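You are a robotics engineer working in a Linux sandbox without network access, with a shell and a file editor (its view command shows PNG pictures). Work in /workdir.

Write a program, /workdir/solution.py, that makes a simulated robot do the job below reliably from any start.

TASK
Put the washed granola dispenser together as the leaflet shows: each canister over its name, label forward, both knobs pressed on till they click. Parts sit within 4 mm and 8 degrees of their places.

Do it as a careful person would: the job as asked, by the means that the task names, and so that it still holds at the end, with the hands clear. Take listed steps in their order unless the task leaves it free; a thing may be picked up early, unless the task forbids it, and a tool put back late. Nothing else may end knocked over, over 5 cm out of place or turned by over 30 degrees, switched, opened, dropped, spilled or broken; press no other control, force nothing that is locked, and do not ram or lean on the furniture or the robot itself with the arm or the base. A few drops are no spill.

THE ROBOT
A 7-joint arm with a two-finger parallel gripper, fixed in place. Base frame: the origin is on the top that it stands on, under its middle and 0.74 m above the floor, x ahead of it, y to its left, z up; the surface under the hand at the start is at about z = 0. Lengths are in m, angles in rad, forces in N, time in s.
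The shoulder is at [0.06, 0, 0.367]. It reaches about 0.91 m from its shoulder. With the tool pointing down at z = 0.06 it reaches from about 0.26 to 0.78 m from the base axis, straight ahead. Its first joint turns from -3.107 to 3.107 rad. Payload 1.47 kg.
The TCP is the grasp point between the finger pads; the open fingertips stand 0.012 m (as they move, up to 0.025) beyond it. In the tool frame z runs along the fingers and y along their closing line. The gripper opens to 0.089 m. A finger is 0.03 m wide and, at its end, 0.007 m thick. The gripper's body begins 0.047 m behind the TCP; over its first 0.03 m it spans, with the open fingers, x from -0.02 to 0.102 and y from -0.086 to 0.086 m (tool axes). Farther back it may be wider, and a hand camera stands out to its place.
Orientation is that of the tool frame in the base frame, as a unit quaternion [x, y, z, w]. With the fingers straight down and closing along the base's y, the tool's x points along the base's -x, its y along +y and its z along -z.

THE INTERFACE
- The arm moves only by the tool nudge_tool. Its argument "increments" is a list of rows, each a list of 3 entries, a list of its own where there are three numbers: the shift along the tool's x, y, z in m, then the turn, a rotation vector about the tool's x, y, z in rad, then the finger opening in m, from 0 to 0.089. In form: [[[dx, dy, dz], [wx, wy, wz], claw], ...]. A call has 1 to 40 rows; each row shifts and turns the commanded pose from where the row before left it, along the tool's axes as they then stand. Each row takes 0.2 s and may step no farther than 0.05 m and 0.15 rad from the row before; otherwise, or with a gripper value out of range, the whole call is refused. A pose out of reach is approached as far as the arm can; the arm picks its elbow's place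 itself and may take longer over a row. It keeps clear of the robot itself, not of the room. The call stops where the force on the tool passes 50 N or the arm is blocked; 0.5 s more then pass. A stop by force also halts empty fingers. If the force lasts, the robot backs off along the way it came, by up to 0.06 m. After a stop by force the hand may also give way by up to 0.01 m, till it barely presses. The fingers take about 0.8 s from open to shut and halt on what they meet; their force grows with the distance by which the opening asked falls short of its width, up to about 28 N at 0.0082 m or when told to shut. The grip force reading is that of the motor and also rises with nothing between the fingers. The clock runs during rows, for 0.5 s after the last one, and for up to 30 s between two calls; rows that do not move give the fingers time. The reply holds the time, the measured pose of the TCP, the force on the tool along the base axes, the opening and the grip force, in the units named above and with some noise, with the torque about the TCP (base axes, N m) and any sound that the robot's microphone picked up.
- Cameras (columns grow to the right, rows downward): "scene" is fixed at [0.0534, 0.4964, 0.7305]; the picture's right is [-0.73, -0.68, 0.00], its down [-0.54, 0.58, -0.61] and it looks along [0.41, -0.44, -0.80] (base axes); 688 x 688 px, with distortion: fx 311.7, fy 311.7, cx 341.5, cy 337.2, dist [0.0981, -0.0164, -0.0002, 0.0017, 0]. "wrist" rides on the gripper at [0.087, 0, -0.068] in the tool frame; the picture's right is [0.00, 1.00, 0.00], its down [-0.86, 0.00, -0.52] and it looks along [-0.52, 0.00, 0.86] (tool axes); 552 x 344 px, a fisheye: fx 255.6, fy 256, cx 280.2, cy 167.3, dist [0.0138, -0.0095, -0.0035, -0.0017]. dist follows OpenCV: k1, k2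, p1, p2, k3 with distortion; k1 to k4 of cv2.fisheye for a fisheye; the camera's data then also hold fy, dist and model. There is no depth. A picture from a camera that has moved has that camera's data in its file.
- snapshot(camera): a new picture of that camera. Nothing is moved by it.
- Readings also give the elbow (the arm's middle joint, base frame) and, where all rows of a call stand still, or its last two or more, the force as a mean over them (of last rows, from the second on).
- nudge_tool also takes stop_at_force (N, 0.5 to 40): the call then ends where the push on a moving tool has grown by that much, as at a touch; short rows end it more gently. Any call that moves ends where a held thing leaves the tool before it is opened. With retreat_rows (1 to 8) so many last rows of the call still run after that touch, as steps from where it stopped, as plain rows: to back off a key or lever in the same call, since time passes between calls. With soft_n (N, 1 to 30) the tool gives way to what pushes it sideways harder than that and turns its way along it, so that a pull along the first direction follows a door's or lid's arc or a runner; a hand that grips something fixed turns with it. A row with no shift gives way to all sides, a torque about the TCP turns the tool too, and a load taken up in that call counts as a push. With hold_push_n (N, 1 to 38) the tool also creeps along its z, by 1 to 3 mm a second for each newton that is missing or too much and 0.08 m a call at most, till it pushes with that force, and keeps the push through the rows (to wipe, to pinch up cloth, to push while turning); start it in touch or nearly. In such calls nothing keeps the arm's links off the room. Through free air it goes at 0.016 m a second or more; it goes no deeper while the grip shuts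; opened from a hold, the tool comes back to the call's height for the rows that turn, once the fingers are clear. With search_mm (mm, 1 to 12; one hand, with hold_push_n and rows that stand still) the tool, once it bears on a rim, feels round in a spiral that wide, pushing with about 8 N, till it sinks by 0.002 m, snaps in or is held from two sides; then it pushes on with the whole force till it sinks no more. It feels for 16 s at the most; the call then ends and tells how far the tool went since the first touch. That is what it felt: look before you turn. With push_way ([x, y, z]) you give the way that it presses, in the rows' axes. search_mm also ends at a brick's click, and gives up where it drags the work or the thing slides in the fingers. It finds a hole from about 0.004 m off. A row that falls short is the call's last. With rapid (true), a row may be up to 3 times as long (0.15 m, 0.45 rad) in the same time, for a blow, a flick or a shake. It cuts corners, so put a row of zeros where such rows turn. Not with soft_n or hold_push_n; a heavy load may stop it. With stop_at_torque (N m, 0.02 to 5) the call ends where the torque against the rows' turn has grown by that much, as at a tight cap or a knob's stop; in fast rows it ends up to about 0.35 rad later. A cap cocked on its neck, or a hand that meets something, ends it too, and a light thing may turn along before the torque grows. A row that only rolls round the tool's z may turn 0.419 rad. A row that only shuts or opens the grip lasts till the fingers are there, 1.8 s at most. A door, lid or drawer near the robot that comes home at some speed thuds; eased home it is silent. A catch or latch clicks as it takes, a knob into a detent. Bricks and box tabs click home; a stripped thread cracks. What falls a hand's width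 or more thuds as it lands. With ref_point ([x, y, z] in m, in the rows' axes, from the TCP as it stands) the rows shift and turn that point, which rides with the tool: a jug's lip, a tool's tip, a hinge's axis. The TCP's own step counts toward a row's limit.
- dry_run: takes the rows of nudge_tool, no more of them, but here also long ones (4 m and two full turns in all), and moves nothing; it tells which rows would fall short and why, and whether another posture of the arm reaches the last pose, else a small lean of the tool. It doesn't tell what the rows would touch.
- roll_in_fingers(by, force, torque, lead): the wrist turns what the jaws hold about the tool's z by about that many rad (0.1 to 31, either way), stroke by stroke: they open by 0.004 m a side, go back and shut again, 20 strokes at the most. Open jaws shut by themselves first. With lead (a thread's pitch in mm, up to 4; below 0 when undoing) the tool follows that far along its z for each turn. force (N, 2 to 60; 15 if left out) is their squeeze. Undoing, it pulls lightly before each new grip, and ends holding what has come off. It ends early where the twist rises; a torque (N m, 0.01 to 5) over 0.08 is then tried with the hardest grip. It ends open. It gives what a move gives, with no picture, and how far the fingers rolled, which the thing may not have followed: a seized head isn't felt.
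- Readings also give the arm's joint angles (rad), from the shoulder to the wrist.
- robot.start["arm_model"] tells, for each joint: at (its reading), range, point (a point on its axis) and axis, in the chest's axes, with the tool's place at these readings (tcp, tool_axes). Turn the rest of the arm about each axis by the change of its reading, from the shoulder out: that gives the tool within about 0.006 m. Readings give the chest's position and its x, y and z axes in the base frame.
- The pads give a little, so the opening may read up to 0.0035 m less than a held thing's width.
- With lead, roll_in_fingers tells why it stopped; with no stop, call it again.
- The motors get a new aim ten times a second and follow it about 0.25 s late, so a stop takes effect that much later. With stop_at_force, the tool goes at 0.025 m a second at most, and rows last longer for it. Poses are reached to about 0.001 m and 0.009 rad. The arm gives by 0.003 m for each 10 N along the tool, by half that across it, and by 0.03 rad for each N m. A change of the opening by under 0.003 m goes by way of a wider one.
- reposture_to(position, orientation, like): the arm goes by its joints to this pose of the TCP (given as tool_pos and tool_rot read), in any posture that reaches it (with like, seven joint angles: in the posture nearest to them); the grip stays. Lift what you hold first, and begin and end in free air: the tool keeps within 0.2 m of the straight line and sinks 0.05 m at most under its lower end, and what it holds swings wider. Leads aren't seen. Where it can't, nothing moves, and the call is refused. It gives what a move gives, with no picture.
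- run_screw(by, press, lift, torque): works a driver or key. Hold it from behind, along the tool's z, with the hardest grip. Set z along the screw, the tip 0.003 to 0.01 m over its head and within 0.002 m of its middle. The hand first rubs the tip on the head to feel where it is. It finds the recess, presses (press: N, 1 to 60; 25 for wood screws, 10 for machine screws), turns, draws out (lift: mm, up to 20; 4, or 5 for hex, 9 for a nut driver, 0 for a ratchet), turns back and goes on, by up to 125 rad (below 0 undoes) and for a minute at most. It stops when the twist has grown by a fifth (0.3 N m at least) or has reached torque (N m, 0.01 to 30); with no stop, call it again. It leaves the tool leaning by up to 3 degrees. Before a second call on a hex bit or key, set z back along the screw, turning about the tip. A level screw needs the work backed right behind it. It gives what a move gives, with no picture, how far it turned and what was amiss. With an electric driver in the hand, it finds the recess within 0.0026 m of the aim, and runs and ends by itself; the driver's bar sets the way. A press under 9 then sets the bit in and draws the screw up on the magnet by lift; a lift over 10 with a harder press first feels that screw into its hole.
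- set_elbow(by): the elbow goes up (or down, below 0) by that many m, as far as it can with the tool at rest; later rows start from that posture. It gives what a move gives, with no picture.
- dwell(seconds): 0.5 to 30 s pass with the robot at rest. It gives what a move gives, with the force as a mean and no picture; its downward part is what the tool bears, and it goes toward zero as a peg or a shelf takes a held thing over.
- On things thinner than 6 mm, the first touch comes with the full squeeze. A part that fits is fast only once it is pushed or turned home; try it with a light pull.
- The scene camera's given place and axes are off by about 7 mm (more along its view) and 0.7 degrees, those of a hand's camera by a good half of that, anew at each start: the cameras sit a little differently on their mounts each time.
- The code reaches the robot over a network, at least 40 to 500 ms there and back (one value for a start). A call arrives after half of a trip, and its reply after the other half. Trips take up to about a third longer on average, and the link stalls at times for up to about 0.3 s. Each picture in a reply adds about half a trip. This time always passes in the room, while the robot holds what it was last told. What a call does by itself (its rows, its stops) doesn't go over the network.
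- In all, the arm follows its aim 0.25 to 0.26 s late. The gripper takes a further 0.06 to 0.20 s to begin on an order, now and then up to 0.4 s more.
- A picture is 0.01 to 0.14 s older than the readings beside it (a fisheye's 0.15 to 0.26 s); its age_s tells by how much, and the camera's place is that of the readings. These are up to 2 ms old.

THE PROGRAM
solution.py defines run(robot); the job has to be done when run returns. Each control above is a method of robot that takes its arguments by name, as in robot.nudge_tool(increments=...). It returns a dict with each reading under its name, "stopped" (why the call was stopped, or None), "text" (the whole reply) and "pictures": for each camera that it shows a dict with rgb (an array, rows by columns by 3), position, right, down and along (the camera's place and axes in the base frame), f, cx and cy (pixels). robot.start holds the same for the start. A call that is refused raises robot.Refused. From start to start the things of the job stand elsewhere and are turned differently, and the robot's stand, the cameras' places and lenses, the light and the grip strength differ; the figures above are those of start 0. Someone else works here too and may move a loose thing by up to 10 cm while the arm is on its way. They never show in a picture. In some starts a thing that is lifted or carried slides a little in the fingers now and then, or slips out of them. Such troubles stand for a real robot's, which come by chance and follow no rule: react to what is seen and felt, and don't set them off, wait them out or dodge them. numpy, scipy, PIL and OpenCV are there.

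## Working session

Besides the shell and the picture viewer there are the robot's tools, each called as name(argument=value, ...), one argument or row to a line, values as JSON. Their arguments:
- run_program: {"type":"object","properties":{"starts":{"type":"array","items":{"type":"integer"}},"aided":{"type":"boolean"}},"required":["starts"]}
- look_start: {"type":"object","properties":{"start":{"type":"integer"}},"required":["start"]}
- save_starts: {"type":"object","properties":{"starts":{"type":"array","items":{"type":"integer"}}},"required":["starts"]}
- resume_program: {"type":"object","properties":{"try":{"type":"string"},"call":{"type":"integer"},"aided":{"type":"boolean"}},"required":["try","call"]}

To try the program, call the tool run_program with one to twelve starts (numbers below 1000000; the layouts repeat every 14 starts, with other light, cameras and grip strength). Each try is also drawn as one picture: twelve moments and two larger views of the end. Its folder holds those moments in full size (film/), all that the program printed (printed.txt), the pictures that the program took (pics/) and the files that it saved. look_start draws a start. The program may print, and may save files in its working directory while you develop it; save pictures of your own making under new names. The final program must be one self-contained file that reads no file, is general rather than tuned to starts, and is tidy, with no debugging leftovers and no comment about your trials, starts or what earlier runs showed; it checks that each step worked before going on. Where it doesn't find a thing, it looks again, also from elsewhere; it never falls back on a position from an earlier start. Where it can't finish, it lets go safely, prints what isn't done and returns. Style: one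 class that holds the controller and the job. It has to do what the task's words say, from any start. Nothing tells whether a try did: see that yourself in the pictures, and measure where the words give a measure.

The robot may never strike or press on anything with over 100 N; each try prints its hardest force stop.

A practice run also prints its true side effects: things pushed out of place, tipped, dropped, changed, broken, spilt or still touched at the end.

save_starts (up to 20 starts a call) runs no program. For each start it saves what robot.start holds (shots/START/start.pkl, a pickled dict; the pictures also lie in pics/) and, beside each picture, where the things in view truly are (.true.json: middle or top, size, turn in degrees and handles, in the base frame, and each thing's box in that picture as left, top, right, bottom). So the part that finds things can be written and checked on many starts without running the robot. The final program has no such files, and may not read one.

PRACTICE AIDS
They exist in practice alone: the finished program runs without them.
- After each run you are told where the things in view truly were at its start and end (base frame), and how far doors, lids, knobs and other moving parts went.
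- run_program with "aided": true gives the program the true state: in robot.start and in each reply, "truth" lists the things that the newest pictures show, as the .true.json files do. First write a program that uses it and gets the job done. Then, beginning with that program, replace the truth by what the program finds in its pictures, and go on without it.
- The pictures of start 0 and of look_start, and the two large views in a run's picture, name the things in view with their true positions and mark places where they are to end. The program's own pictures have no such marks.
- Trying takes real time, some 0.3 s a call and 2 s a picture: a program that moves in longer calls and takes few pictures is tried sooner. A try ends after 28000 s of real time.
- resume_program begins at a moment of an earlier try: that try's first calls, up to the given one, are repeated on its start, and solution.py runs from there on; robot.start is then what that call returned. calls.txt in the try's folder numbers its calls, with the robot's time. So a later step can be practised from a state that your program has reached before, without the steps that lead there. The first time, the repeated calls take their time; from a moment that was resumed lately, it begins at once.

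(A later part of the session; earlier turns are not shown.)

```bash
cd /workdir; cat src/a_geometry.py
```

```text
"""Assembles the granola dispenser: spouts, housings, wheels, knobs, canisters, lids."""
import re
from itertools import product
from types import SimpleNamespace

import cv2
import numpy as np
from scipy.ndimage import gaussian_filter1d
from scipy.optimize import least_squares
from scipy.sparse.csgraph import dijkstra
from scipy.spatial import ConvexHull
from scipy.spatial.transform import Rotation

MM = 0.001
X, Y, Z = np.eye(3)


# ---------------------------------------------------------------- poses (4 x 4 matrices)

def pose(position=(0, 0, 0), turn=(0, 0, 0)):
    """A pose from a position and a rotation vector."""
    matrix = np.eye(4)
    matrix[:3, :3] = Rotation.from_rotvec(np.array(turn, float)).as_matrix()
    matrix[:3, 3] = position
    return matrix


def pose_from_axes(position, x, y, z):
    matrix = np.eye(4)
    matrix[:3] = np.column_stack([x, y, z, position])
    return matrix


def shifted(matrix, shift):
    """The pose (or poses) moved along the base axes."""
    moved = np.array(matrix)
    moved[..., :3, 3] += shift
    return moved


def inverse(matrix):
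    return np.linalg.inv(matrix)


def transform(matrix, points):
    return np.asarray(points) @ matrix[:3, :3].T + matrix[:3, 3]


def transform_each(matrices, points):
    """The same points at each of many poses."""
    return points @ matrices[:, :3, :3].transpose(0, 2, 1) + matrices[:, None, :3, 3]


def turn_of(matrix):
    return Rotation.from_matrix(matrix[..., :3, :3]).as_rotvec()


def yaw_of(matrix):
    return np.arctan2(matrix[1, 0], matrix[0, 0])


def gap_between(first, second):
    """Distance and angle between two poses."""
    change = inverse(first) @ second
    return np.linalg.norm(change[:3, 3]), np.linalg.norm(turn_of(change))


def unit(vectors):
    vectors = np.asarray(vectors, float)
    return vectors / (np.linalg.norm(vectors, axis=-1, keepdims=True) + 1e-12)


def wrapped(angles):
    return (angles + np.pi) % (2 * np.pi) - np.pi


def spins(count):
    return [pose(turn=Z * 2 * np.pi * k / count) for k in range(count)]


def boxes(*limits):
    """Boxes given as (x0, x1, y0, y1, z0, z1) in mm, as low and high corners in m."""
    spans = np.sort(np.array(limits, float).reshape(-1, 3, 2), axis=2)
    return spans.transpose(0, 2, 1) * MM


def box_points(solids, spacing):
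    """Points on the faces of boxes."""
    points = []
    for low, high in solids:
        ticks = [np.linspace(a, b, int(np.ceil((b - a) / spacing)) + 1) for a, b in zip(low, high)]
        grid = np.array(list(product(*ticks)))
        points.append(grid[(np.isclose(grid, low) | np.isclose(grid, high)).any(axis=1)])
    return np.concatenate(points)


def distance_to_boxes(points, place, solids):
    """Signed distance from points to the nearest of some boxes that stand at a pose."""
    local = (points - place[:3, 3]) @ place[:3, :3]
    nearest = np.full(points.shape[:-1], np.inf)
    for low, high in solids:
        out = np.maximum(low - local, local - high)
        distance = np.linalg.norm(np.maximum(out, 0), axis=-1) + np.minimum(out.max(axis=-1), 0)
        nearest = np.minimum(nearest, distance)
    return nearest


# ---------------------------------------------------------------- the robot's shape

FULL_OPENING = 0.089
PEDESTAL = boxes((-141, 141, -132, 216, 62, 101), (-115, 115, -75, 155, 0, 62), (-160, -60, 120, 220, 0, 1200))
BASE_COLUMN_RADIUS = 0.07


def fingertip_reach(opening):
    """How far the fingertips stand beyond the TCP."""
    return np.interp(opening, [0.02, 0.036, 0.058, 0.07, 0.089], [0.025, 0.0245, 0.0216, 0.0188, 0.0123])


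def finger_boxes(opening):
    half, tip = opening / 2 / MM, fingertip_reach(opening) / MM
    return boxes(*[limits for s in (-1, 1) for limits in (
        (-15, 15, s * half, s * (half + 7), tip - 10, tip),
        (-15, 15, s * half, s * (half + 11.5), tip - 45, tip - 10))])


def palm_boxes(opening):
    """The gripper behind its fingers: linkages, body, the box on its back and the camera."""
    half, tip = opening / 2 / MM, fingertip_reach(opening) / MM
    knuckle = np.interp(half, [0, 12, 29, 45], [52, 63, 75, 86])
    return boxes(*[limits for s in (-1, 1) for limits in (
        (-14, 14, s * max(half - 8, 0), s * (half + 24), tip - 62, tip - 45),
        (-9, 9, s * 20, s * knuckle, -85, tip - 60))],
        (-25, 25, -51, 51, -90, -46), (-35, 35, -48, 48, -150, -90), (-58, -30, -18, 18, -120, -78),
        (72, 106, -15, 15, -100, -62), (35, 75, -8, 8, -128, -90))


# ---------------------------------------------------------------- the parts
# A part's origin is the middle of its foot as it lies on the table, its front is -y.
# A wheel's origin is the middle of its vanes, and its long shaft end points to the front.

CUP_X, CUP_Y, CUP_RIM = 0.072, -0.0018, 0.135
TABLE_HALF_X, TABLE_HALF_Y = 0.65, 0.348
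STEPS = ("spout", "housing", "wheel", "knob", "canister", "lid")

HULLS = {
    "stand": boxes((-145, 145, -74, 74, 0, 14), (-106, -38, -36, 32, 86, 135), (38, 106, -36, 32, 86, 135),
                   (-88, -56, 29, 45, 120, 160), (56, 88, 29, 45, 120, 160),
                   (-100, 100, 32, 53, 104, 123), (-18, 18, 35, 67, 0, 123)),
    "leaflet": boxes((-210, 210, 0, 190, 0, 70), (-210, 210, 18, 150, 70, 140),
                     (-210, 210, 36, 120, 140, 205), (-210, 210, 54, 100, 205, 268)),
    "spout": boxes((-29, 29, -29, 29, 20, 38), (-21, 21, -21, 21, 0, 20)),
    "housing": boxes((-29, 29, -29, 29, 0, 50)),
    "wheel": boxes((-22, 22, -24, 24, -19.5, 19.5), (-4, 4, -50, 30, -4, 4)),
    "knob": boxes((-17, 17, -17, 17, 0, 21)),
    "canister": boxes((-52, 52, -52, 52, 30, 135), (-36, 36, -36, 36, 0, 30)),
    "lid": boxes((-52, 52, -52, 52, 0, 12), (-11, 11, -11, 11, 12, 31)),
}
SYMMETRY = {"table": 2, "stand": 1, "leaflet": 1,
            "spout": 4, "housing": 2, "wheel": 1, "knob": 24, "canister": 1, "lid": 4}

HULL_POINTS = {kind: box_points(hull, 0.015) for kind, hull in HULLS.items()}

# Where each part ends, from the middle of its cup, and the part whose place it follows.
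SEATS = {
    "spout": pose((0, 0, 0.0867)),
    "housing": pose((0, 0, 0.125)),
    "wheel": pose((0, 0, 0.15)),
    "knob": pose((0, -0.035, 0.15), X * np.pi / 2),
    "canister": pose((0, 0, 0.164)),
    "lid": pose((0, 0, 0.292)),
}
SUPPORTS = {"wheel": "housing", "knob": "housing", "canister": "housing", "lid": "canister"}
# How far from its seat a part is measured in the fingers, and from where it feels its way in.
HOVER = {"spout": 0.055, "housing": 0.06, "wheel": 0.075, "knob": 0.055, "canister": 0.06, "lid": 0.05}
ENTRY = {"spout": 0.006, "housing": 0.016, "wheel": 0.05, "knob": 0.021, "canister": 0.016, "lid": 0.013}
# How much wider than a part the fingers are when they come to it, and when they leave it on the stand.
SLACK, RELEASE = 0.024, 0.013
# Where a part is tried, in turn, when it meets the rim of its seat.
PROBES = [np.zeros(3)] * 2 + [radius * spin[:3, 0] for radius, count in ((0.0011, 6), (0.0022, 8)) for spin in spins(count)]


def nearest_twin(kind, place, like):
    """Of the poses that a part's symmetry makes the same, the one most like another pose."""
    return min((place @ spin for spin in spins(SYMMETRY[kind])), key=lambda twin: gap_between(twin, like)[1])


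def misfit(kind, place, seat):
    """Distance and angle between a part and its seat; wheels and knobs may stand at any turn."""
    distance, angle = gap_between(nearest_twin(kind, place, seat), seat)
    axis = {"wheel": 1, "knob": 2}.get(kind)
    return distance, angle if axis is None else np.arccos(np.clip(place[:3, axis] @ seat[:3, axis], -1, 1))


def room_between(first, second):
    """The gap between two things; below 0 if they overlap."""
    return min(distance_to_boxes(transform(a.pose, HULL_POINTS[a.kind]), b.pose, HULLS[b.kind]).min()
               for a, b in ((first, second), (second, first)))


def without(things, *gone):
    return [thing for thing in things if not any(thing is other for other in gone)]


# ---------------------------------------------------------------- grasps

APPROACHES = np.radians(np.arange(-176, 180, 8))
PAD_SHIFTS, PAD_DEPTHS = np.arange(-30, 31, 2) * MM, np.arange(-12, 41) * MM
CAMERA_IN_TOOL = np.array([0.087, 0, -0.068])


def patch(*rectangles):
    """Points that fill rectangles (x0, x1, z0, z1) in mm, in the plane y = 0."""
    return box_points(boxes(*[(x0, x1, 0, 0, z0, z1) for x0, x1, z0, z1 in rectangles]), 0.002)


def inside_pad(distance):
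    """The worth of a point at a distance from the pad's edge: it should stay on the pad if it slides."""
    return np.interp(distance, [0, 0.001, 0.01], [0, 0.35, 1])


def grip_site(kind, heading, centre, width, faces, barred=(), floors=(), cost=0.0):
    """A place where the fingers can pinch a part, with the worth of each approach, shift and depth.

    Its frame lies at `centre` in the part's, turned by `heading`; the fingers close along its y on
    `faces` and keep out of `barred`. On the stand they stay over `floors` (normal, height). In mm."""
    frame = pose(np.array(centre) * MM, Z * np.radians(heading))
    face, bars = (patch(*spans) - Z * centre[2] * MM if spans else np.zeros((0, 3)) for spans in (faces, barred))
    outline = transform(inverse(frame), box_points(HULLS[kind], 0.006))
    weight = np.exp(-0.5 * (np.linalg.norm(face, axis=1) / 0.016) ** 2)
    z = np.column_stack([np.sin(APPROACHES), 0 * APPROACHES, -np.cos(APPROACHES)])
    x, worth = np.cross(Y, z), []
    for across, along in zip(x, z):
        aside, behind = zip(*[(np.abs(points @ across - PAD_SHIFTS[:, None]), PAD_DEPTHS[:, None] - points @ along)
                              for points in (face, bars, outline)])
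        cover = inside_pad(0.015 - aside[0]) * weight @ inside_pad(behind[0]).T
        blocked = (1.0 * (aside[1] < 0.0165) @ (behind[1] > -0.0015).T
                   + 1.0 * (aside[2] < 0.018) @ (behind[2] > 0.036).T + (behind[2] > 0.058).any(axis=1))
        worth.append(cover * (blocked == 0))
    worth = np.array(worth) * (1 - 5 * np.abs(PAD_SHIFTS)[:, None] - 4 * np.maximum(PAD_DEPTHS - 0.01, 0))
    return SimpleNamespace(frame=frame, width=width * MM, x=x, z=z, worth=worth / worth.max(), cost=cost,
                           floors=[np.array([*normal, -height * MM]) for normal, height in floors])


GRIP_SITES = {
    "spout": [grip_site("spout", 0, (0, 0, 33), 58, [(-26, 26, 28.5, 38.4)], floors=[(Z, 23)])],
    "housing": [grip_site("housing", 90, (0, 0, 33), 58, [(-29, 29, 0, 50)], floors=[(Z, 17)]),
                grip_site("housing", 0, (0, 0, 33), 58, [(-29, -8, 0, 50), (8, 29, 0, 50)], floors=[(Z, 37)], cost=0.5)],
    "wheel": [grip_site("wheel", 90, (0, -33, 0), 8, [(-16, 7, 0, 0)], [(8, 58, -22, 22)], [(-Y, 31.5), (Z, -12.5)])],
    "knob": [grip_site("knob", 0, (0, 0, 10), 35, [(0, 0, 2, 18)], floors=[(Z, 2)])],
    "canister": [grip_site("canister", 90 * k, (x, y, 118), 3, [(-42, 42, 70, 135)], [(-54, -44, 60, 135), (44, 54, 60, 135)])
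                 for k, (x, y) in enumerate(((0, 51), (51, 0), (0, -51), (-51, 0)))]
    + [grip_site("canister", 90 * k, (0, 0, 6), 64, [(-31, 31, 0, 12)], [(-52, 52, 19, 70)], [(Z, 50)]) for k in (0, 1)],
    "lid": [grip_site("lid", heading, (0, 0, 21), 22, [(0, 0, 12, 29)], [(-75, 75, 0, 12.5)])
            for heading in (0, 22.5, 45, 67.5)],
}


def level_under(place, height=0.0):
    """The plane just over a level surface, in the frame of a part at a pose."""
    return place[2] - (0, 0, 0, height + 0.002)


def grasps_at(site, floors):
    """The best grasp (the tool's pose in the part's frame, cost) for each approach that stays over some planes."""
    worth = site.worth
    for floor in floors:
        normal, offset = (floor @ site.frame)[:3], (floor @ site.frame)[3]
        across, along = (site.x @ normal)[:, None, None], (site.z @ normal)[:, None, None]
        lowest = (offset + across * PAD_SHIFTS[:, None] + along * PAD_DEPTHS - 0.015 * np.abs(across)
                  - 0.045 * np.maximum(along, 0) - abs(normal[1]) * (site.width + SLACK + 0.014) / 2)
        worth = np.where((lowest > -1e-4) & (along < 0.45), worth, 0)
    found = []
    for x, z, values in zip(site.x, site.z, worth):
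        shift, depth = np.unravel_index(values.argmax(), values.shape)
        tcp = x * PAD_SHIFTS[shift] + z * (PAD_DEPTHS[depth] - fingertip_reach(site.width))
        for flip in (1, -1) if values.max() > 0.04 else ():
            found.append((site.frame @ pose_from_axes(tcp, flip * x, flip * Y, z),
                          site.cost + 3 * (1 - values.max()) ** 2))
    return found


def fitting_cost(kind, grasp):
    """How ill a grasp suits the fitting: the hand should stand upright and the camera see the part."""
    lean = np.arccos(np.clip(-grasp[2, 2], -1, 1))
    overhead = unit(transform(grasp, CAMERA_IN_TOOL) - Z * HULLS[kind][..., 2].max() / 2)[2]
    if kind == "knob":
        return 2 * (1 - overhead)
    if kind == "wheel":
        return 2 * (lean - 0.15) ** 2 + (8 if grasp[1, 0] < 0 else 0)
    return 1.5 * lean ** 2 + 4 * max(0.5 - overhead, 0)


# ---------------------------------------------------------------- the arm's kinematics

def arm_from(start):
    model = start["arm_model"]
    chest = pose_from_axes(start["chest position"], *start["chest axes"])
    return SimpleNamespace(
        at=np.array(model["at"]), limits=np.array(model["range"]), points=transform(chest, model["point"]),
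        axes=unit(np.array(model["axis"]) @ chest[:3, :3].T),
        tool=chest @ pose_from_axes(model["tcp"], *model["tool_axes"]))


def forward(arm, joints):
    """Tool poses, joint points and joint axes for rows of joint angles."""
    joints = np.atleast_2d(joints)
    chain = np.tile(np.eye(4), (len(joints), 1, 1))
    points, axes = [], []
    for k, (point, axis) in enumerate(zip(arm.points, arm.axes)):
        points.append(chain[:, :3, :3] @ point + chain[:, :3, 3])
        axes.append(chain[:, :3, :3] @ axis)
        cross = np.cross(np.eye(3), axis)
        angle = (joints[:, k] - arm.at[k])[:, None, None]
        link = np.tile(np.eye(4), (len(joints), 1, 1))
        link[:, :3, :3] += np.sin(angle) * cross + (1 - np.cos(angle)) * (cross @ cross)
        link[:, :3, 3] = point - link[:, :3, :3] @ point
        chain = chain @ link
    return chain @ arm.tool, np.stack(points, 1), np.stack(axes, 1)


def solve_joints(arm, targets, seeds=None, rounds=30):
    """Joint angles for tool poses, with the elbow on top, and whether each pose is reached."""
    if seeds is None:
        wrist = targets[:, :3, 3] - 0.25 * targets[:, :3, 2] - arm.points[0]
        seeds = np.tile([0, 0.2, 0, 1.7, 0, 1.2, 0], (len(targets), 1))
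        seeds[:, 0] = np.arctan2(wrist[:, 1], wrist[:, 0])
        rest = inverse(forward(arm, seeds)[0]) @ targets
        seeds[:, 6] = np.arctan2(rest[:, 1, 0] - rest[:, 0, 1], rest[:, 0, 0] + rest[:, 1, 1])
    joints = np.array(seeds, float)
    for _ in range(rounds):
        tools, points, axes = forward(arm, joints)
        error = np.hstack([targets[:, :3, 3] - tools[:, :3, 3], 0.3 * turn_of(targets @ inverse(tools))])
        jacobian = np.concatenate([np.cross(axes, tools[:, None, :3, 3] - points), 0.3 * axes], axis=2)
        jacobian[:, 2] = 0
        normal = jacobian.transpose(0, 2, 1) @ jacobian + 1e-4 * np.eye(6)
        step = (jacobian @ np.linalg.solve(normal, error[..., None]))[..., 0]
        joints += step * np.minimum(1, 0.3 / (np.abs(step).max(axis=1, keepdims=True) + 1e-9))
        joints[:, 3] = np.maximum(joints[:, 3], 0.45)
    joints[:, 6] = wrapped(joints[:, 6])
    return joints, (np.linalg.norm(error, axis=1) < 0.001) & (joint_room(arm, joints).min(axis=1) > 0.12)


def joint_room(arm, joints):
    return np.minimum(joints - arm.limits[:, 0], arm.limits[:, 1] - joints)


def posture_cost(arm, joints):
    """High near joint limits, with the arm stretched or with the wrist straight."""
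    room = joint_room(arm, joints)
    return (4 * (np.maximum(0.5 - room, 0) ** 2).sum(axis=1) + 4 * np.maximum(0.9 - joints[:, 3], 0) ** 2
            + 3 * np.maximum(0.5 - np.abs(joints[:, 5]), 0) ** 2 + 0.1 * joints[:, 4] ** 2)


def arm_spheres(arm, joints):
    """Centres and radii of spheres that cover the arm from the elbow to the flange."""
    tools, points, axes = forward(arm, joints)
    elbow, wrist = points[:, 3], points[:, 5]
    hinge, forearm, bend = axes[:, 3], axes[:, 4], axes[:, 5]
    spheres = [(elbow + side * hinge, 0.062) for side in (-0.09, -0.02, 0.04)]
    spheres += [(wrist - back * forearm + side * hinge, radius)
                for back, side, radius in ((0.3, -0.075, 0.065), (0.25, -0.045, 0.06), (0.2, -0.015, 0.055))]
    spheres += [(wrist - back * forearm + side * bend, radius) for back, side, radius in (
        (0.15, 0, 0.05), (0.1, -0.008, 0.048), (0.05, -0.018, 0.048), (0, -0.022, 0.048), (0, 0.032, 0.05))]
    spheres += [(tools[:, :3, 3] - back * tools[:, :3, 2], 0.047) for back in (0.265, 0.22, 0.17)]
    centres, radii = zip(*spheres)
    return np.stack(centres, 1), np.array(radii)
```

```bash
cd /workdir; cat src/b_vision.py
```

```text
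# ---------------------------------------------------------------- how the things look

def ring(half_x, half_y, z, corner=0.0, centre=(0, 0), steps=4):
    """Corners of a level rectangle in mm, rounded by the radius `corner`."""
    points = []
    for k, (sx, sy) in enumerate(((1, 1), (-1, 1), (-1, -1), (1, -1))):
        for angle in (k + np.linspace(0, 1, steps + 1 if corner else 1)) * np.pi / 2:
            points.append([centre[0] + sx * (half_x - corner) + corner * np.cos(angle),
                           centre[1] + sy * (half_y - corner) + corner * np.sin(angle), z])
    return np.array(points)


def square(half, z, corner=0.0):
    return ring(half, half, z, corner)


def disc(radius, z):
    return ring(radius, radius, z, radius, steps=6)


def block(*limits):
    return np.array(list(product(*np.reshape(limits, (3, 2)))), float)


def turned(points, axis, angle):
    return transform(pose(turn=axis * angle), points)


def walls(*levels, corner=0.0):
    """The four walls of a square tube with levels (inner half, outer half, height)."""
    points = np.vstack([outline for inner, outer, z in levels
                        for outline in (square(inner, z), square(outer, z, corner))])
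    wall = points[points[:, 0] > np.abs(points[:, 1]) - 1e-6]
    return [turned(wall, Z, k * np.pi / 2) for k in range(4)]


def upright(half_x, y, low, high):
    """Corners of a rectangle that faces the front."""
    return np.array([[-half_x, y, low], [half_x, y, low], [half_x, y, high], [-half_x, y, high]], float)


def planes_of(corners):
    return np.unique(ConvexHull(corners).equations.round(6), axis=0)


def stacked(solids):
    """The planes of convex solids as one array, and where each solid's planes begin."""
    return np.concatenate(solids), np.cumsum([0] + [len(planes) for planes in solids[:-1]])


def make_model(solids, marks=(), shade=(), colour=None, clear=False, spacing=3.0):
    """Edge points of a thing made of convex solids (given by their corners, in mm).

    `marks` are printed outlines with the way they face, `shade` are solids that only hide,
    and `colour` names a colour and points that show it. A clear thing hides nothing."""
    lines = [(a, b, way, way) for outline, way in marks for a, b in zip(outline, np.roll(outline, 1, axis=0))]
    for corners in solids:
        hull = ConvexHull(corners)
        for k, neighbours in enumerate(hull.neighbors):
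            for other in neighbours[neighbours > k]:
                if hull.equations[k, :3] @ hull.equations[other, :3] < 0.999:
                    a, b = hull.points[np.intersect1d(hull.simplices[k], hull.simplices[other])]
                    lines.append((a, b, hull.equations[k, :3], hull.equations[other, :3]))
    samples = [(a + (b - a) * (k + 0.5) / count, unit(b - a), first, second) for a, b, first, second in lines
               for count in [round(np.linalg.norm(b - a) / spacing + 0.05)] for k in range(count)]
    points, tangents, first, second = np.array(samples, float).transpose(1, 0, 2)
    bend = (first * second).sum(axis=1)
    printed, smooth = bend > 0.9995, (bend > 0.9) & (bend <= 0.9995)
    planes, starts = stacked([planes_of(corners) for corners in (*solids, *shade)])
    out = unit(first + second)
    angles = np.linspace(0, 2 * np.pi, 16, endpoint=False)[:, None, None] + 0.1
    around = points + 0.3 * (np.cos(angles) * out + np.sin(angles) * np.cross(out, tangents))
    buried = (np.maximum.reduceat(around @ planes[:, :3].T + planes[:, 3], starts, axis=2) < 0).any(axis=2)
    share = buried.mean(axis=0)
    keep = printed | np.where(smooth, ~buried[0], (np.abs(share - 0.5) > 0.04) & (share < 0.9))
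    return SimpleNamespace(
        points=points[keep] * MM, tangents=tangents[keep], faces=np.stack([first, second])[:, keep],
        smooth=smooth[keep], clear=clear, corners=np.concatenate(solids) * MM,
        solids=[planes_of(corners * MM) for corners in (shade if clear else (*solids, *shade))],
        colour=colour, order=np.argsort(np.random.default_rng(0).random(keep.sum()) + 0.1 * smooth[keep]))


def prism(*outlines):
    return np.vstack(outlines)


def stand_model():
    solids = [prism(ring(144.3, 72.9, 0.6, 8), ring(144.3, 72.9, 10.9, 8))]
    marks, shade = [], [block(-17, 17, 35, 66, 0, 122), block(-98, 98, 32, 52, 106, 122)]
    for x in (-CUP_X / MM, CUP_X / MM):
        cup = [*walls((31.2, 33.3, 101.3), (31.2, 33.3, 134.8)), *walls((26, 31.2, 101.3), (26, 31.2, 113.8)),
               block(-16, 16, 31.2, 33.3, 134.8, 158.6)]
        solids += [corners + (x, CUP_Y / MM, 0) for corners in cup]
        shade.append(block(x - 45, x + 45, -53.5, 38.4, 10, 13))
        marks += [(ring(45.1, 46.2, 13.3, centre=(x, -7.6)), Z), (upright(30, -35.6, 101.8, 127.4) + X * x, -Y)]
        marks += [(ring(36, 2, 13.3, centre=(x, 12 * k - 43.6)), Z) for k in range(7)]
    return make_model(solids, marks, shade, spacing=5)


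def housing_model():
    inner, outer, top = 26.15, 28.9, 50.1
    solids = [block(side * inner, side * outer, -outer, outer, 0, top) for side in (-1, 1)]
    for wall in ((inner, outer), (-inner, -outer)):
        solids.append(block(-inner, inner, *wall, 0, 21))
        for side in (-1, 1):
            solids.append(block(side * 4.6, side * inner, *wall, 21, 37.6))
            solids.append(prism(block(side * 4.6, side * inner, *wall, 37.6, 37.6),
                                block(side * 8, side * inner, *wall, top, top)))
    return make_model(solids)


def wheel_model():
    vanes = [turned(block(4, 21.9, -23.9, 23.9, -0.8, 0.8), Y, k * np.pi / 3) for k in range(6)]
    shaft, hub = (turned(prism(disc(radius, front), disc(radius, back)), X, -np.pi / 2)
                  for radius, front, back in ((3.5, -49.3, 29.5), (6, -23.9, 23.9)))
    return make_model([*vanes, shaft], shade=[hub], colour=("red", ring(8, 16, 0)))


MODELS = {
    "stand": stand_model(),
    "table": make_model([block(-650, 650, -348, 348, -20, 0)], spacing=12),
    "leaflet": make_model([np.array([[x, y, z] for x in (-210, 210) for y, z in ((0, 0), (77, 265), (193, 0))])],
                          spacing=12),
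    "spout": make_model([*walls((24.4, 28.85, 28.5), (24.4, 28.85, 38.4), corner=3),
                         *walls((14.4, 16.3, 0), (24.4, 25.4, 28.5), corner=1)], colour=("dark", square(17, 30))),
    "housing": housing_model(),
    "wheel": wheel_model(),
    "knob": make_model([prism(disc(17.2, 0.8), disc(17.2, 18.8))], [(disc(11.2, 21.2), Z)],
                       colour=("dark", disc(14, 10))),
    "canister": make_model([prism(square(51.75, 48.6, 7), square(51.75, 135.3, 7)),
                            prism(square(51.75, 48.6, 7), square(26, 12.4, 2)),
                            prism(square(31.85, 0), square(31.85, 12.6))],
                           [(upright(40, -52.3, 70.2, 115.1), -Y), (square(49.6, 135.3, 5), Z)],
                           colour=("label", upright(28, -52, 78, 107)), clear=True, spacing=5),
    "lid": make_model([prism(square(52.85, 7.5, 8.8), square(52.85, 10.4, 8.8)),
                       prism(square(48.4, 0, 6.8), square(48.4, 7.5, 6.8)), prism(disc(11.1, 10.4), disc(11.1, 30.4))],
                      colour=("dark", square(32, 8))),
}


# In how many turns a thing looks nearly the same, and the score that it mostly gets when it is there.
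LOOK_ALIKE = {"stand": 2, "housing": 4, "wheel": 2, "canister": 4}
USUAL_SCORE = {"table": 0.5, "stand": 0.75, "leaflet": 0.5,
               "spout": 0.55, "housing": 0.65, "wheel": 0.7, "knob": 0.68, "canister": 0.52, "lid": 0.72}


def middle_of(kind):
    return np.zeros(3) if kind == "wheel" else Z * MODELS[kind].corners[:, 2].max() / 2


def resting(kind, *turns):
    """A pose in which a part lies on the table, its middle over the origin; turns are in degrees."""
    place = np.eye(4)
    for axis, degrees in turns:
        place = pose(turn=axis * np.radians(degrees)) @ place
    low = transform(place, MODELS[kind].corners)[:, 2].min()
    return shifted(place, -transform(place, middle_of(kind)) * (1, 1, 0) - Z * low * (bool(turns) or kind == "wheel"))


# The ways in which each part can lie: the upright one first.
RESTS = {kind: [resting(kind)] + [resting(kind, *turns) for turns in others] for kind, others in {
    "table": [], "stand": [], "leaflet": [],
    "wheel": [[(X, -70.6)]],
    "spout": [[(Y, 66.2)], [(Y, 180)]],
    "housing": [[(X, 90)], [(Y, 90)], [(X, 180)]],
    "knob": [[(Y, 90)], [(Y, 180)]],
    "canister": [[(Z, 90 * k), (X, 90)] for k in range(4)] + [[(X, 180)]],
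    "lid": [[(X, 154.4)], [(Z, 45), (X, 161.5)], [(X, 180)]]}.items()}


# ---------------------------------------------------------------- pictures

FIELD = 1.03
DIRECTIONS = 8


def camera_pose(picture):
    return pose_from_axes(picture["position"], unit(picture["right"]), unit(picture["down"]), unit(picture["along"]))


def contrast_weight(contrast):
    """From 0 for grain to 1 for a clear edge; `contrast` is the relative change for each pixel."""
    contrast = np.maximum(contrast - 0.008, 0)
    return contrast / (contrast + 0.02)


def edge_maps(rgb):
    """For each direction, how near each pixel is to an edge that runs square to it."""
    image = np.log(cv2.GaussianBlur(rgb, (0, 0), 0.8) + 20)
    dx, dy = (cv2.Sobel(image, cv2.CV_32F, *order, scale=1 / 8) for order in ((1, 0), (0, 1)))
    angles = np.arange(DIRECTIONS) * np.pi / DIRECTIONS
    slopes = [np.sqrt(((dx * float(np.cos(a)) + dy * float(np.sin(a))) ** 2).mean(axis=2)) for a in angles]
    maps = []
    for k, angle in enumerate(angles):
        line = np.zeros((3, 3), np.uint8)
        column, row = round(np.cos(angle)), round(np.sin(angle))
        line[1 + row, 1 + column] = line[1 - row, 1 - column] = 1
        crest = slopes[k] >= cv2.dilate(slopes[k], line)
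        thin = crest * contrast_weight(slopes[k] - 1.3 * slopes[k - DIRECTIONS // 2])
        maps.append(np.max([share * cv2.dilate(thin, cv2.getStructuringElement(cv2.MORPH_ELLIPSE, (size, size)))
                            for size, share in ((1, 1), (3, 0.9), (5, 0.65), (7, 0.3))], axis=0))
    return (255 * np.array(maps)).astype(np.uint8)


def make_view(picture, tool, opening, mount_error):
    rgb = picture["rgb"].astype(np.float32)
    hand = np.concatenate([finger_boxes(opening), palm_boxes(opening)[:4]]) + np.array([[-1.5], [1.5]]) * MM
    return SimpleNamespace(
        rgb=rgb, edges=edge_maps(rgb), given=camera_pose(picture), camera=camera_pose(picture) @ mount_error,
        focal=(float(picture["f"]), float(picture["fy"])), dist=[float(k) for k in picture["dist"]],
        centre=(float(picture["cx"]), float(picture["cy"])), tool=tool, hand=box_solids(hand))


def box_solids(solids):
    return [np.column_stack([np.vstack([np.eye(3), -np.eye(3)]), np.concatenate([-high, low])])
            for low, high in solids]


def pixels_of(view, x, y, z):
    """Columns and rows of points in the camera's frame, and whether they are in the picture."""
    radius = np.sqrt(x * x + y * y) + 1e-9
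    angle = np.minimum(np.arctan2(radius, z), 1.3)
    squared, (k1, k2, k3, k4) = angle * angle, view.dist[:4]
    scale = angle * (1 + squared * (k1 + squared * (k2 + squared * (k3 + squared * k4)))) / radius
    column, row = x * scale * view.focal[0] + view.centre[0], y * scale * view.focal[1] + view.centre[1]
    height, width = view.rgb.shape[:2]
    return column, row, (angle < FIELD) & (column > 4) & (column < width - 5) & (row > 4) & (row < height - 5)


def project(view, points):
    column, row, inside = pixels_of(view, *transform(inverse(view.camera), points).T)
    return np.stack([column, row], axis=-1), inside


def hidden(points, eye, place, solids):
    """Which points are hidden from the eye by convex solids that stand at a pose."""
    if not len(solids) or not len(points):
        return np.zeros(len(points), bool)
    planes, starts = stacked(solids)
    points, eye = transform(inverse(place), points), transform(inverse(place), eye)
    outside = points @ planes[:, :3].T + planes[:, 3] + 0.15 * MM
    rate = unit(eye - points) @ planes[:, :3].T + 1e-12
    reach = -outside / rate
    enter = np.maximum(np.maximum.reduceat(np.where(rate < 0, reach, -np.inf), starts, axis=1), 0)
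    leave = np.minimum.reduceat(np.where(rate > 0, reach, np.inf), starts, axis=1)
    return ((leave > enter) & (enter < np.linalg.norm(eye - points, axis=1, keepdims=True))).any(axis=1)


def in_sight(view, points, others):
    """Which points the picture shows, past the hand, the robot's foot and other things."""
    seen = project(view, points)[1]
    screens = [(view.tool, view.hand), (np.eye(4), box_solids(PEDESTAL))]
    for place, solids in screens + [(thing.pose, MODELS[thing.kind].solids) for thing in others]:
        seen[seen] = ~hidden(points[seen], view.camera[:3, 3], place, solids)
    return seen


def facing(model, eyes, chosen=slice(None)):
    """Which edge points can show as edges from eyes given in the thing's frame."""
    first, second = (eyes @ faces.T > (faces * model.points[chosen]).sum(axis=1)
                     for faces in model.faces[:, chosen])
    return (first ^ second) | (((first & second) | model.clear) & ~model.smooth[chosen])


def visible_edges(view, kind, place, others):
    """Indices of the edge points of a thing that a picture shows."""
    model, eye = MODELS[kind], view.camera[:3, 3]
    chosen = np.flatnonzero(facing(model, transform(inverse(place), eye)))
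    points = transform(place, model.points[chosen])
    clear = (points[:, 2] > -0.002) & ~hidden(points, eye, place, model.solids)
    return chosen[clear][in_sight(view, points[clear], others)]


def edge_scores(view, kind, places, chosen):
    """For many poses: the summed evidence of the chosen edge points, and how many could show."""
    model = MODELS[kind]
    local = (inverse(view.camera).astype(np.float32)[:3] @ places).transpose(1, 0, 2)
    x, y, z = local @ np.vstack([model.points[chosen].T, np.ones(len(chosen))]).astype(np.float32)
    dx, dy, dz = local[..., :3] @ model.tangents[chosen].T.astype(np.float32)
    column, row, inside = pixels_of(view, x, y, z)
    distance = np.sqrt(x * x + y * y + z * z)
    receding = (dz + (x * dx + y * dy + z * dz) / distance) / (z + distance + 1e-6)
    direction = np.arctan2(dx - x * receding, y * receding - dy) * (DIRECTIONS / np.pi) + (DIRECTIONS + 0.5)
    height, width = view.rgb.shape[:2]
    index = ((direction.astype(np.int32) % DIRECTIONS * height + (row + 0.5).astype(np.int32)) * width
             + (column + 0.5).astype(np.int32))
    shown = inside & facing(model, -(local[..., :3] * local[..., 3:]).sum(axis=0), chosen)
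    return (view.edges.take(index, mode="clip") * shown).sum(axis=1) / 255, shown.sum(axis=1)


def nearest_edges(view, pixels, normals, reach):
    """How far along each normal the likeliest edge lies, in pixels, and its weight."""
    steps = np.arange(-reach - 2.5, reach + 2.6, 0.25)
    profile = 0
    for side in (-1, 0, 1):
        grid = pixels[:, None] + steps[:, None] * normals[:, None] + side * (normals[:, None, ::-1] * (1, -1))
        profile = profile + cv2.remap(view.rgb, grid.astype(np.float32), None, cv2.INTER_CUBIC) / 3
    slope = 4 * np.sqrt((gaussian_filter1d(profile, 2.5, axis=1, order=1) ** 2).mean(axis=2))
    weight = contrast_weight(slope / (profile.mean(axis=2) + 20))
    crest = (slope > np.roll(slope, 1, axis=1)) & (slope >= np.roll(slope, -1, axis=1)) & (np.abs(steps) <= reach)
    best = np.clip((crest * weight * np.exp(-(steps / reach) ** 2)).argmax(axis=1), 1, len(steps) - 2)
    each = np.arange(len(best))
    before, top, after = (slope[each, best + k] for k in (-1, 0, 1))
    fraction = np.clip(0.5 * (before - after) / np.minimum(before - 2 * top + after, -1e-9), -0.5, 0.5)
    return steps[best] + 0.25 * fraction, weight[each, best] * crest[each, best]


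def freedom(axes, shifts, turns, pivot):
    """Likely small motions, as twists: shifts along and turns about the columns of `axes` through a pivot."""
    axes = np.asarray(axes)[:3, :3].T
    return np.vstack([np.hstack([np.reshape(shifts, (-1, 1)) * axes, np.zeros((3, 3))]),
                      np.reshape(turns, (-1, 1)) * np.hstack([np.cross(pivot, axes), axes])])


CAMERA_PLAY = freedom(np.eye(3), [0.005] * 3, [0.008] * 3, np.zeros(3))


def twisted(twists):
    """The motions (4 x 4) of twists."""
    generators = np.zeros(np.shape(twists)[:-1] + (4, 4))
    generators[..., :3, 3] = twists[..., :3]
    generators[..., :3, :3] = np.cross(np.eye(3), twists[..., None, 3:])
    motion = term = np.eye(4)
    for k in range(1, 10):
        term = term @ generators / k
        motion = motion + term
    return motion


def refine(views, things, freedoms, others=(), camera_freedom=None, reaches=(3, 2.5, 2, 1.5, 1.5)):
    """Moves things within their freedoms till their edges meet those in the pictures.

    Each thing gets its new pose, a score from 0 to 1 and the number of its edge points that
    were in sight. With `camera_freedom` the camera's seat is fitted too, and its change returned."""
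    bases = [*freedoms, np.zeros((6, 6)) if camera_freedom is None else camera_freedom]
    starts, cameras = [thing.pose for thing in things], [view.camera for view in views]
    amounts = np.zeros((len(bases), 6))
    for turn, reach in enumerate(reaches):
        if turn in (0, 2):
            chosen = [[visible_edges(view, thing.kind, thing.pose, [t for t in (*things, *others) if t is not thing])
                       for view in views] for thing in things]
        rows, offsets, weights = [np.zeros((0, amounts.size))], [[]], [[]]
        for k, thing in enumerate(things):
            model, evidence = MODELS[thing.kind], 0
            for view, indices in zip(views, chosen[k]):
                if len(indices) < 4:
                    continue
                points = transform(thing.pose, model.points[indices])
                pixels = project(view, points)[0]
                slopes = np.stack([project(view, points + 1e-5 * axis)[0] - pixels for axis in np.eye(3)], 2) / 1e-5
                along = (slopes @ (model.tangents[indices] @ thing.pose[:3, :3].T)[..., None])[..., 0]
                normals = unit(along[:, ::-1] * (1, -1))
                offset, weight = nearest_edges(view, pixels, normals, reach)
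                pull = (normals[:, None] @ slopes)[:, 0]
                row = np.zeros((len(indices), len(bases), 6))
                row[:, k] = np.hstack([pull, np.cross(points, pull)]) @ bases[k].T
                pull, points = pull @ view.camera[:3, :3], transform(inverse(view.camera), points)
                row[:, -1] = -np.hstack([pull, np.cross(points, pull)]) @ bases[-1].T
                rows.append(row.reshape(len(row), -1))
                offsets.append(offset)
                weights.append(weight)
                evidence += (weight * np.exp(-0.5 * offset ** 2)).sum()
            thing.seen = sum(len(indices) for indices in chosen[k])
            thing.score = evidence / (thing.seen + 10)
        rows, offsets, weights = np.concatenate(rows), np.concatenate(offsets), np.concatenate(weights)
        step = np.zeros(amounts.size)
        for _ in range(4):
            trust = weights / (1 + ((offsets - rows @ step) / (0.3 * reach)) ** 2)
            step = np.linalg.solve(rows.T * trust @ rows + np.eye(amounts.size),
                                   rows.T @ (trust * offsets) - amounts.ravel())
        amounts += step.reshape(amounts.shape)
        motions = [twisted(amount @ basis) for amount, basis in zip(amounts, bases)]
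        for thing, start, motion in zip(things, starts, motions):
            thing.pose = motion @ start
        for view, camera in zip(views, cameras):
            view.camera = camera @ motions[-1]
    return motions[-1]


def colours_at(views, points, others):
    """Mean log colour (red, green, blue) at points, over the pictures that show them, near ones first."""
    total, weight = np.zeros(3), 1e-9
    for view in views:
        seen = points[in_sight(view, points, others)]
        if len(seen):
            pixels = project(view, seen)[0]
            column, row = np.rint(pixels).astype(int).T
            area = cv2.contourArea(cv2.convexHull(pixels.astype(np.float32)))
            total, weight = total + area * np.log(view.rgb[row, column] + 10).mean(axis=0), weight + area
    return total / weight


def tint(views, thing, others):
    """How clearly, from 0 to 1, a thing shows the colour that it should."""
    name, points = MODELS[thing.kind].colour
    red, green, blue = colours_at(views, transform(thing.pose, points * MM), others)
    if name == "dark":
        around = transform(pose(thing.pose[:3, 3] * (1, 1, 0)), disc(1.9 * size_of(thing.kind) / MM, 0) * MM)
        clear = (colours_at(views, around, others)[1] - green - 0.3) / 0.4
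    else:
        clear = (red - green - 0.2) / 0.3 if name == "red" else (green - blue) / 0.2
    return float(np.clip(clear, 0, 1))


def sift(views, kind, places, stages, sight=None, order=None):
    """Sifts poses by their edges in stages of (edge points used, poses kept), and gives the best first.

    `sight` tells for each picture which of the poses it shows, `order` which edge points to use."""
    places, kept, first = np.asarray(places, np.float32), np.arange(len(places)), 0
    evidence, shown = np.zeros(len(places)), np.zeros(len(places))
    for count, keep in stages:
        for k, view in enumerate(views):
            chosen = (MODELS[kind].order if order is None else order[k])[first:count]
            batch = kept if sight is None else kept[sight[k][kept]]
            for part in np.array_split(batch, len(batch) * len(chosen) // 16000 + 1):
                found, tried = edge_scores(view, kind, places[part], chosen)
                evidence[part] += found
                shown[part] += tried
        kept, first = kept[np.argsort(-evidence[kept] / (shown[kept] + 0.25 * count + 1e-3))[:keep]], count
    return kept


def new_thing(kind, place):
    return SimpleNamespace(kind=kind, pose=place, score=0.0, seen=0, moves=0)


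def size_of(kind):
    return np.linalg.norm(MODELS[kind].points - middle_of(kind), axis=1).mean()


def on_table(place, shift=0.004, turn=0.08, lift=0.0, tilt=0.0):
    return freedom(np.eye(3), (shift, shift, lift), (tilt, tilt, turn), place[:3, 3])


def likeness(thing):
    """About 1 for a thing that is there, under 0.6 for one that is not."""
    return thing.score / USUAL_SCORE[thing.kind]


def search_near(views, thing, basis, counts, others):
    """Moves a thing to the best of a grid of poses: `counts` steps each way along each twist of `basis`."""
    amounts = np.array(list(product(*[range(-count, count + 1) for count in counts])))
    amounts = amounts[np.argsort(np.abs(amounts).sum(axis=1), kind="stable")]
    places = twisted(amounts @ basis) @ thing.pose
    shuffle = np.random.default_rng(0).permutation
    order = [shuffle(visible_edges(view, thing.kind, thing.pose, others)) for view in views]
    thing.pose = places[sift(views, thing.kind, places, ((50, len(places) // 8 + 20), (400, 1)), order=order)[0]]


def fit_on_table(views, kind, place, step, others):
    """Fits a thing from a rough pose, in each of the turns in which it looks nearly the same."""
    rough, variants = new_thing(kind, place), []
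    search_near(views, rough, on_table(place, step / 3, step / 3 / size_of(kind)),
                (3, 3, 0, 0, 0, 0 if kind == "knob" and abs(place[2, 2]) > 0.999 else 3), others)
    for spin in spins(LOOK_ALIKE.get(kind, 1))[:LOOK_ALIKE.get(kind, 1) // SYMMETRY[kind] or 1]:
        thing = new_thing(kind, rough.pose @ spin)
        loose = 0.0 if abs(place[2, 2]) > 0.999 else 1.0
        refine(views, [thing], [on_table(thing.pose, lift=0.001 * loose, tilt=0.03 * loose)], others,
               reaches=(2.5, 2, 1.5))
        if MODELS[kind].colour:
            thing.score *= 0.5 + 0.5 * tint(views, thing, others)
        variants.append(thing)
    return max(variants, key=lambda thing: thing.score)


def find(views, kind, cells, step, others, rests=None, yaws=None, tries=4):
    """The likeliest things of a kind that lie over the given table points, best first."""
    radius, turns = size_of(kind), []
    for rest in rests or RESTS[kind][:1]:
        low, high = yaws or (0, 2 * np.pi / (SYMMETRY[kind] if abs(rest[2, 2]) > 0.999 else 1))
        count = int((high - low) * radius / (1.3 * step)) + 1
        turns += [pose(turn=Z * yaw) @ rest for yaw in np.linspace(low, high, count, endpoint=False)]
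    sight = np.array([in_sight(view, cells + Z * (0.015 + middle_of(kind)[2]), others) for view in views])
    cells, sight, left = cells[sight.any(axis=0)], sight[:, sight.any(axis=0)], [np.zeros((0, 4, 4))]
    for turn in turns if len(cells) else ():
        places = shifted(np.tile(turn.astype(np.float32), (len(cells), 1, 1)), cells)
        left.append(places[sift(views, kind, places, ((20, len(cells) // 12 + 50), (80, 60)), sight)])
    left, found = np.concatenate(left).astype(float), []
    middles = left[:, :3, :3] @ middle_of(kind) + left[:, :3, 3]
    order = sift(views, kind, left, ((400, len(left)),), [in_sight(view, middles + Z * 0.015, others) for view in views])
    while len(order) and len(found) < tries:
        found.append(fit_on_table(views, kind, left[order[0]], step, others))
        order = order[np.linalg.norm(middles[order] - middles[order[0]], axis=1) > max(0.6 * radius, 0.015)]
    return sorted(found, key=lambda thing: -thing.score)


def calibrate(views, stand, others):
    """Fits the stand and the camera's true seat on the hand to the pictures, and gives that seat's error."""
    corners, sightings = box_points(HULLS["stand"][:3], 1), []
    for view in views:
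        seen = new_thing("stand", stand.pose)
        search_near([view], seen, on_table(seen.pose, 0.0025, 0.015, lift=0.005), (6, 6, 3, 0, 0, 2), others)
        refine([view], [seen], [on_table(seen.pose, lift=0.004, tilt=0.01)], others)
        if seen.score > 0.5 and seen.seen > 400:
            sightings.append((view.camera, transform(inverse(view.camera) @ seen.pose, corners)))

    def gaps(amounts):
        error, place = twisted(amounts[:6] @ CAMERA_PLAY), twisted(amounts[6:] @ on_table(stand.pose)) @ stand.pose
        misses = [transform(camera @ error, points) - transform(place, corners) for camera, points in sightings]
        return np.concatenate([np.ravel(misses) / 0.004, amounts])

    best = least_squares(gaps, np.zeros(12), loss="soft_l1").x
    stand.pose = twisted(best[6:] @ on_table(stand.pose)) @ stand.pose
    for view in views:
        view.camera = view.camera @ twisted(best[:6] @ CAMERA_PLAY)
    refine(views, [stand], [on_table(stand.pose)], others, CAMERA_PLAY, reaches=(3, 3, 2.5, 2, 1.5, 1.5))
    return inverse(views[0].given) @ views[0].camera


def redness(views, points, others):
    red, green, _ = colours_at(views, points, others)
    return red - green


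def table_grid(place, half_x, half_y, step):
    """Points on the table round a pose."""
    xs, ys = (np.arange(-half, half + step / 2, step) for half in (half_x, half_y))
    grid = np.stack(np.meshgrid(xs, ys, [0.0]), axis=-1).reshape(-1, 3)
    return transform(pose(place[:3, 3] * (1, 1, 0), Z * yaw_of(place)), grid)
```

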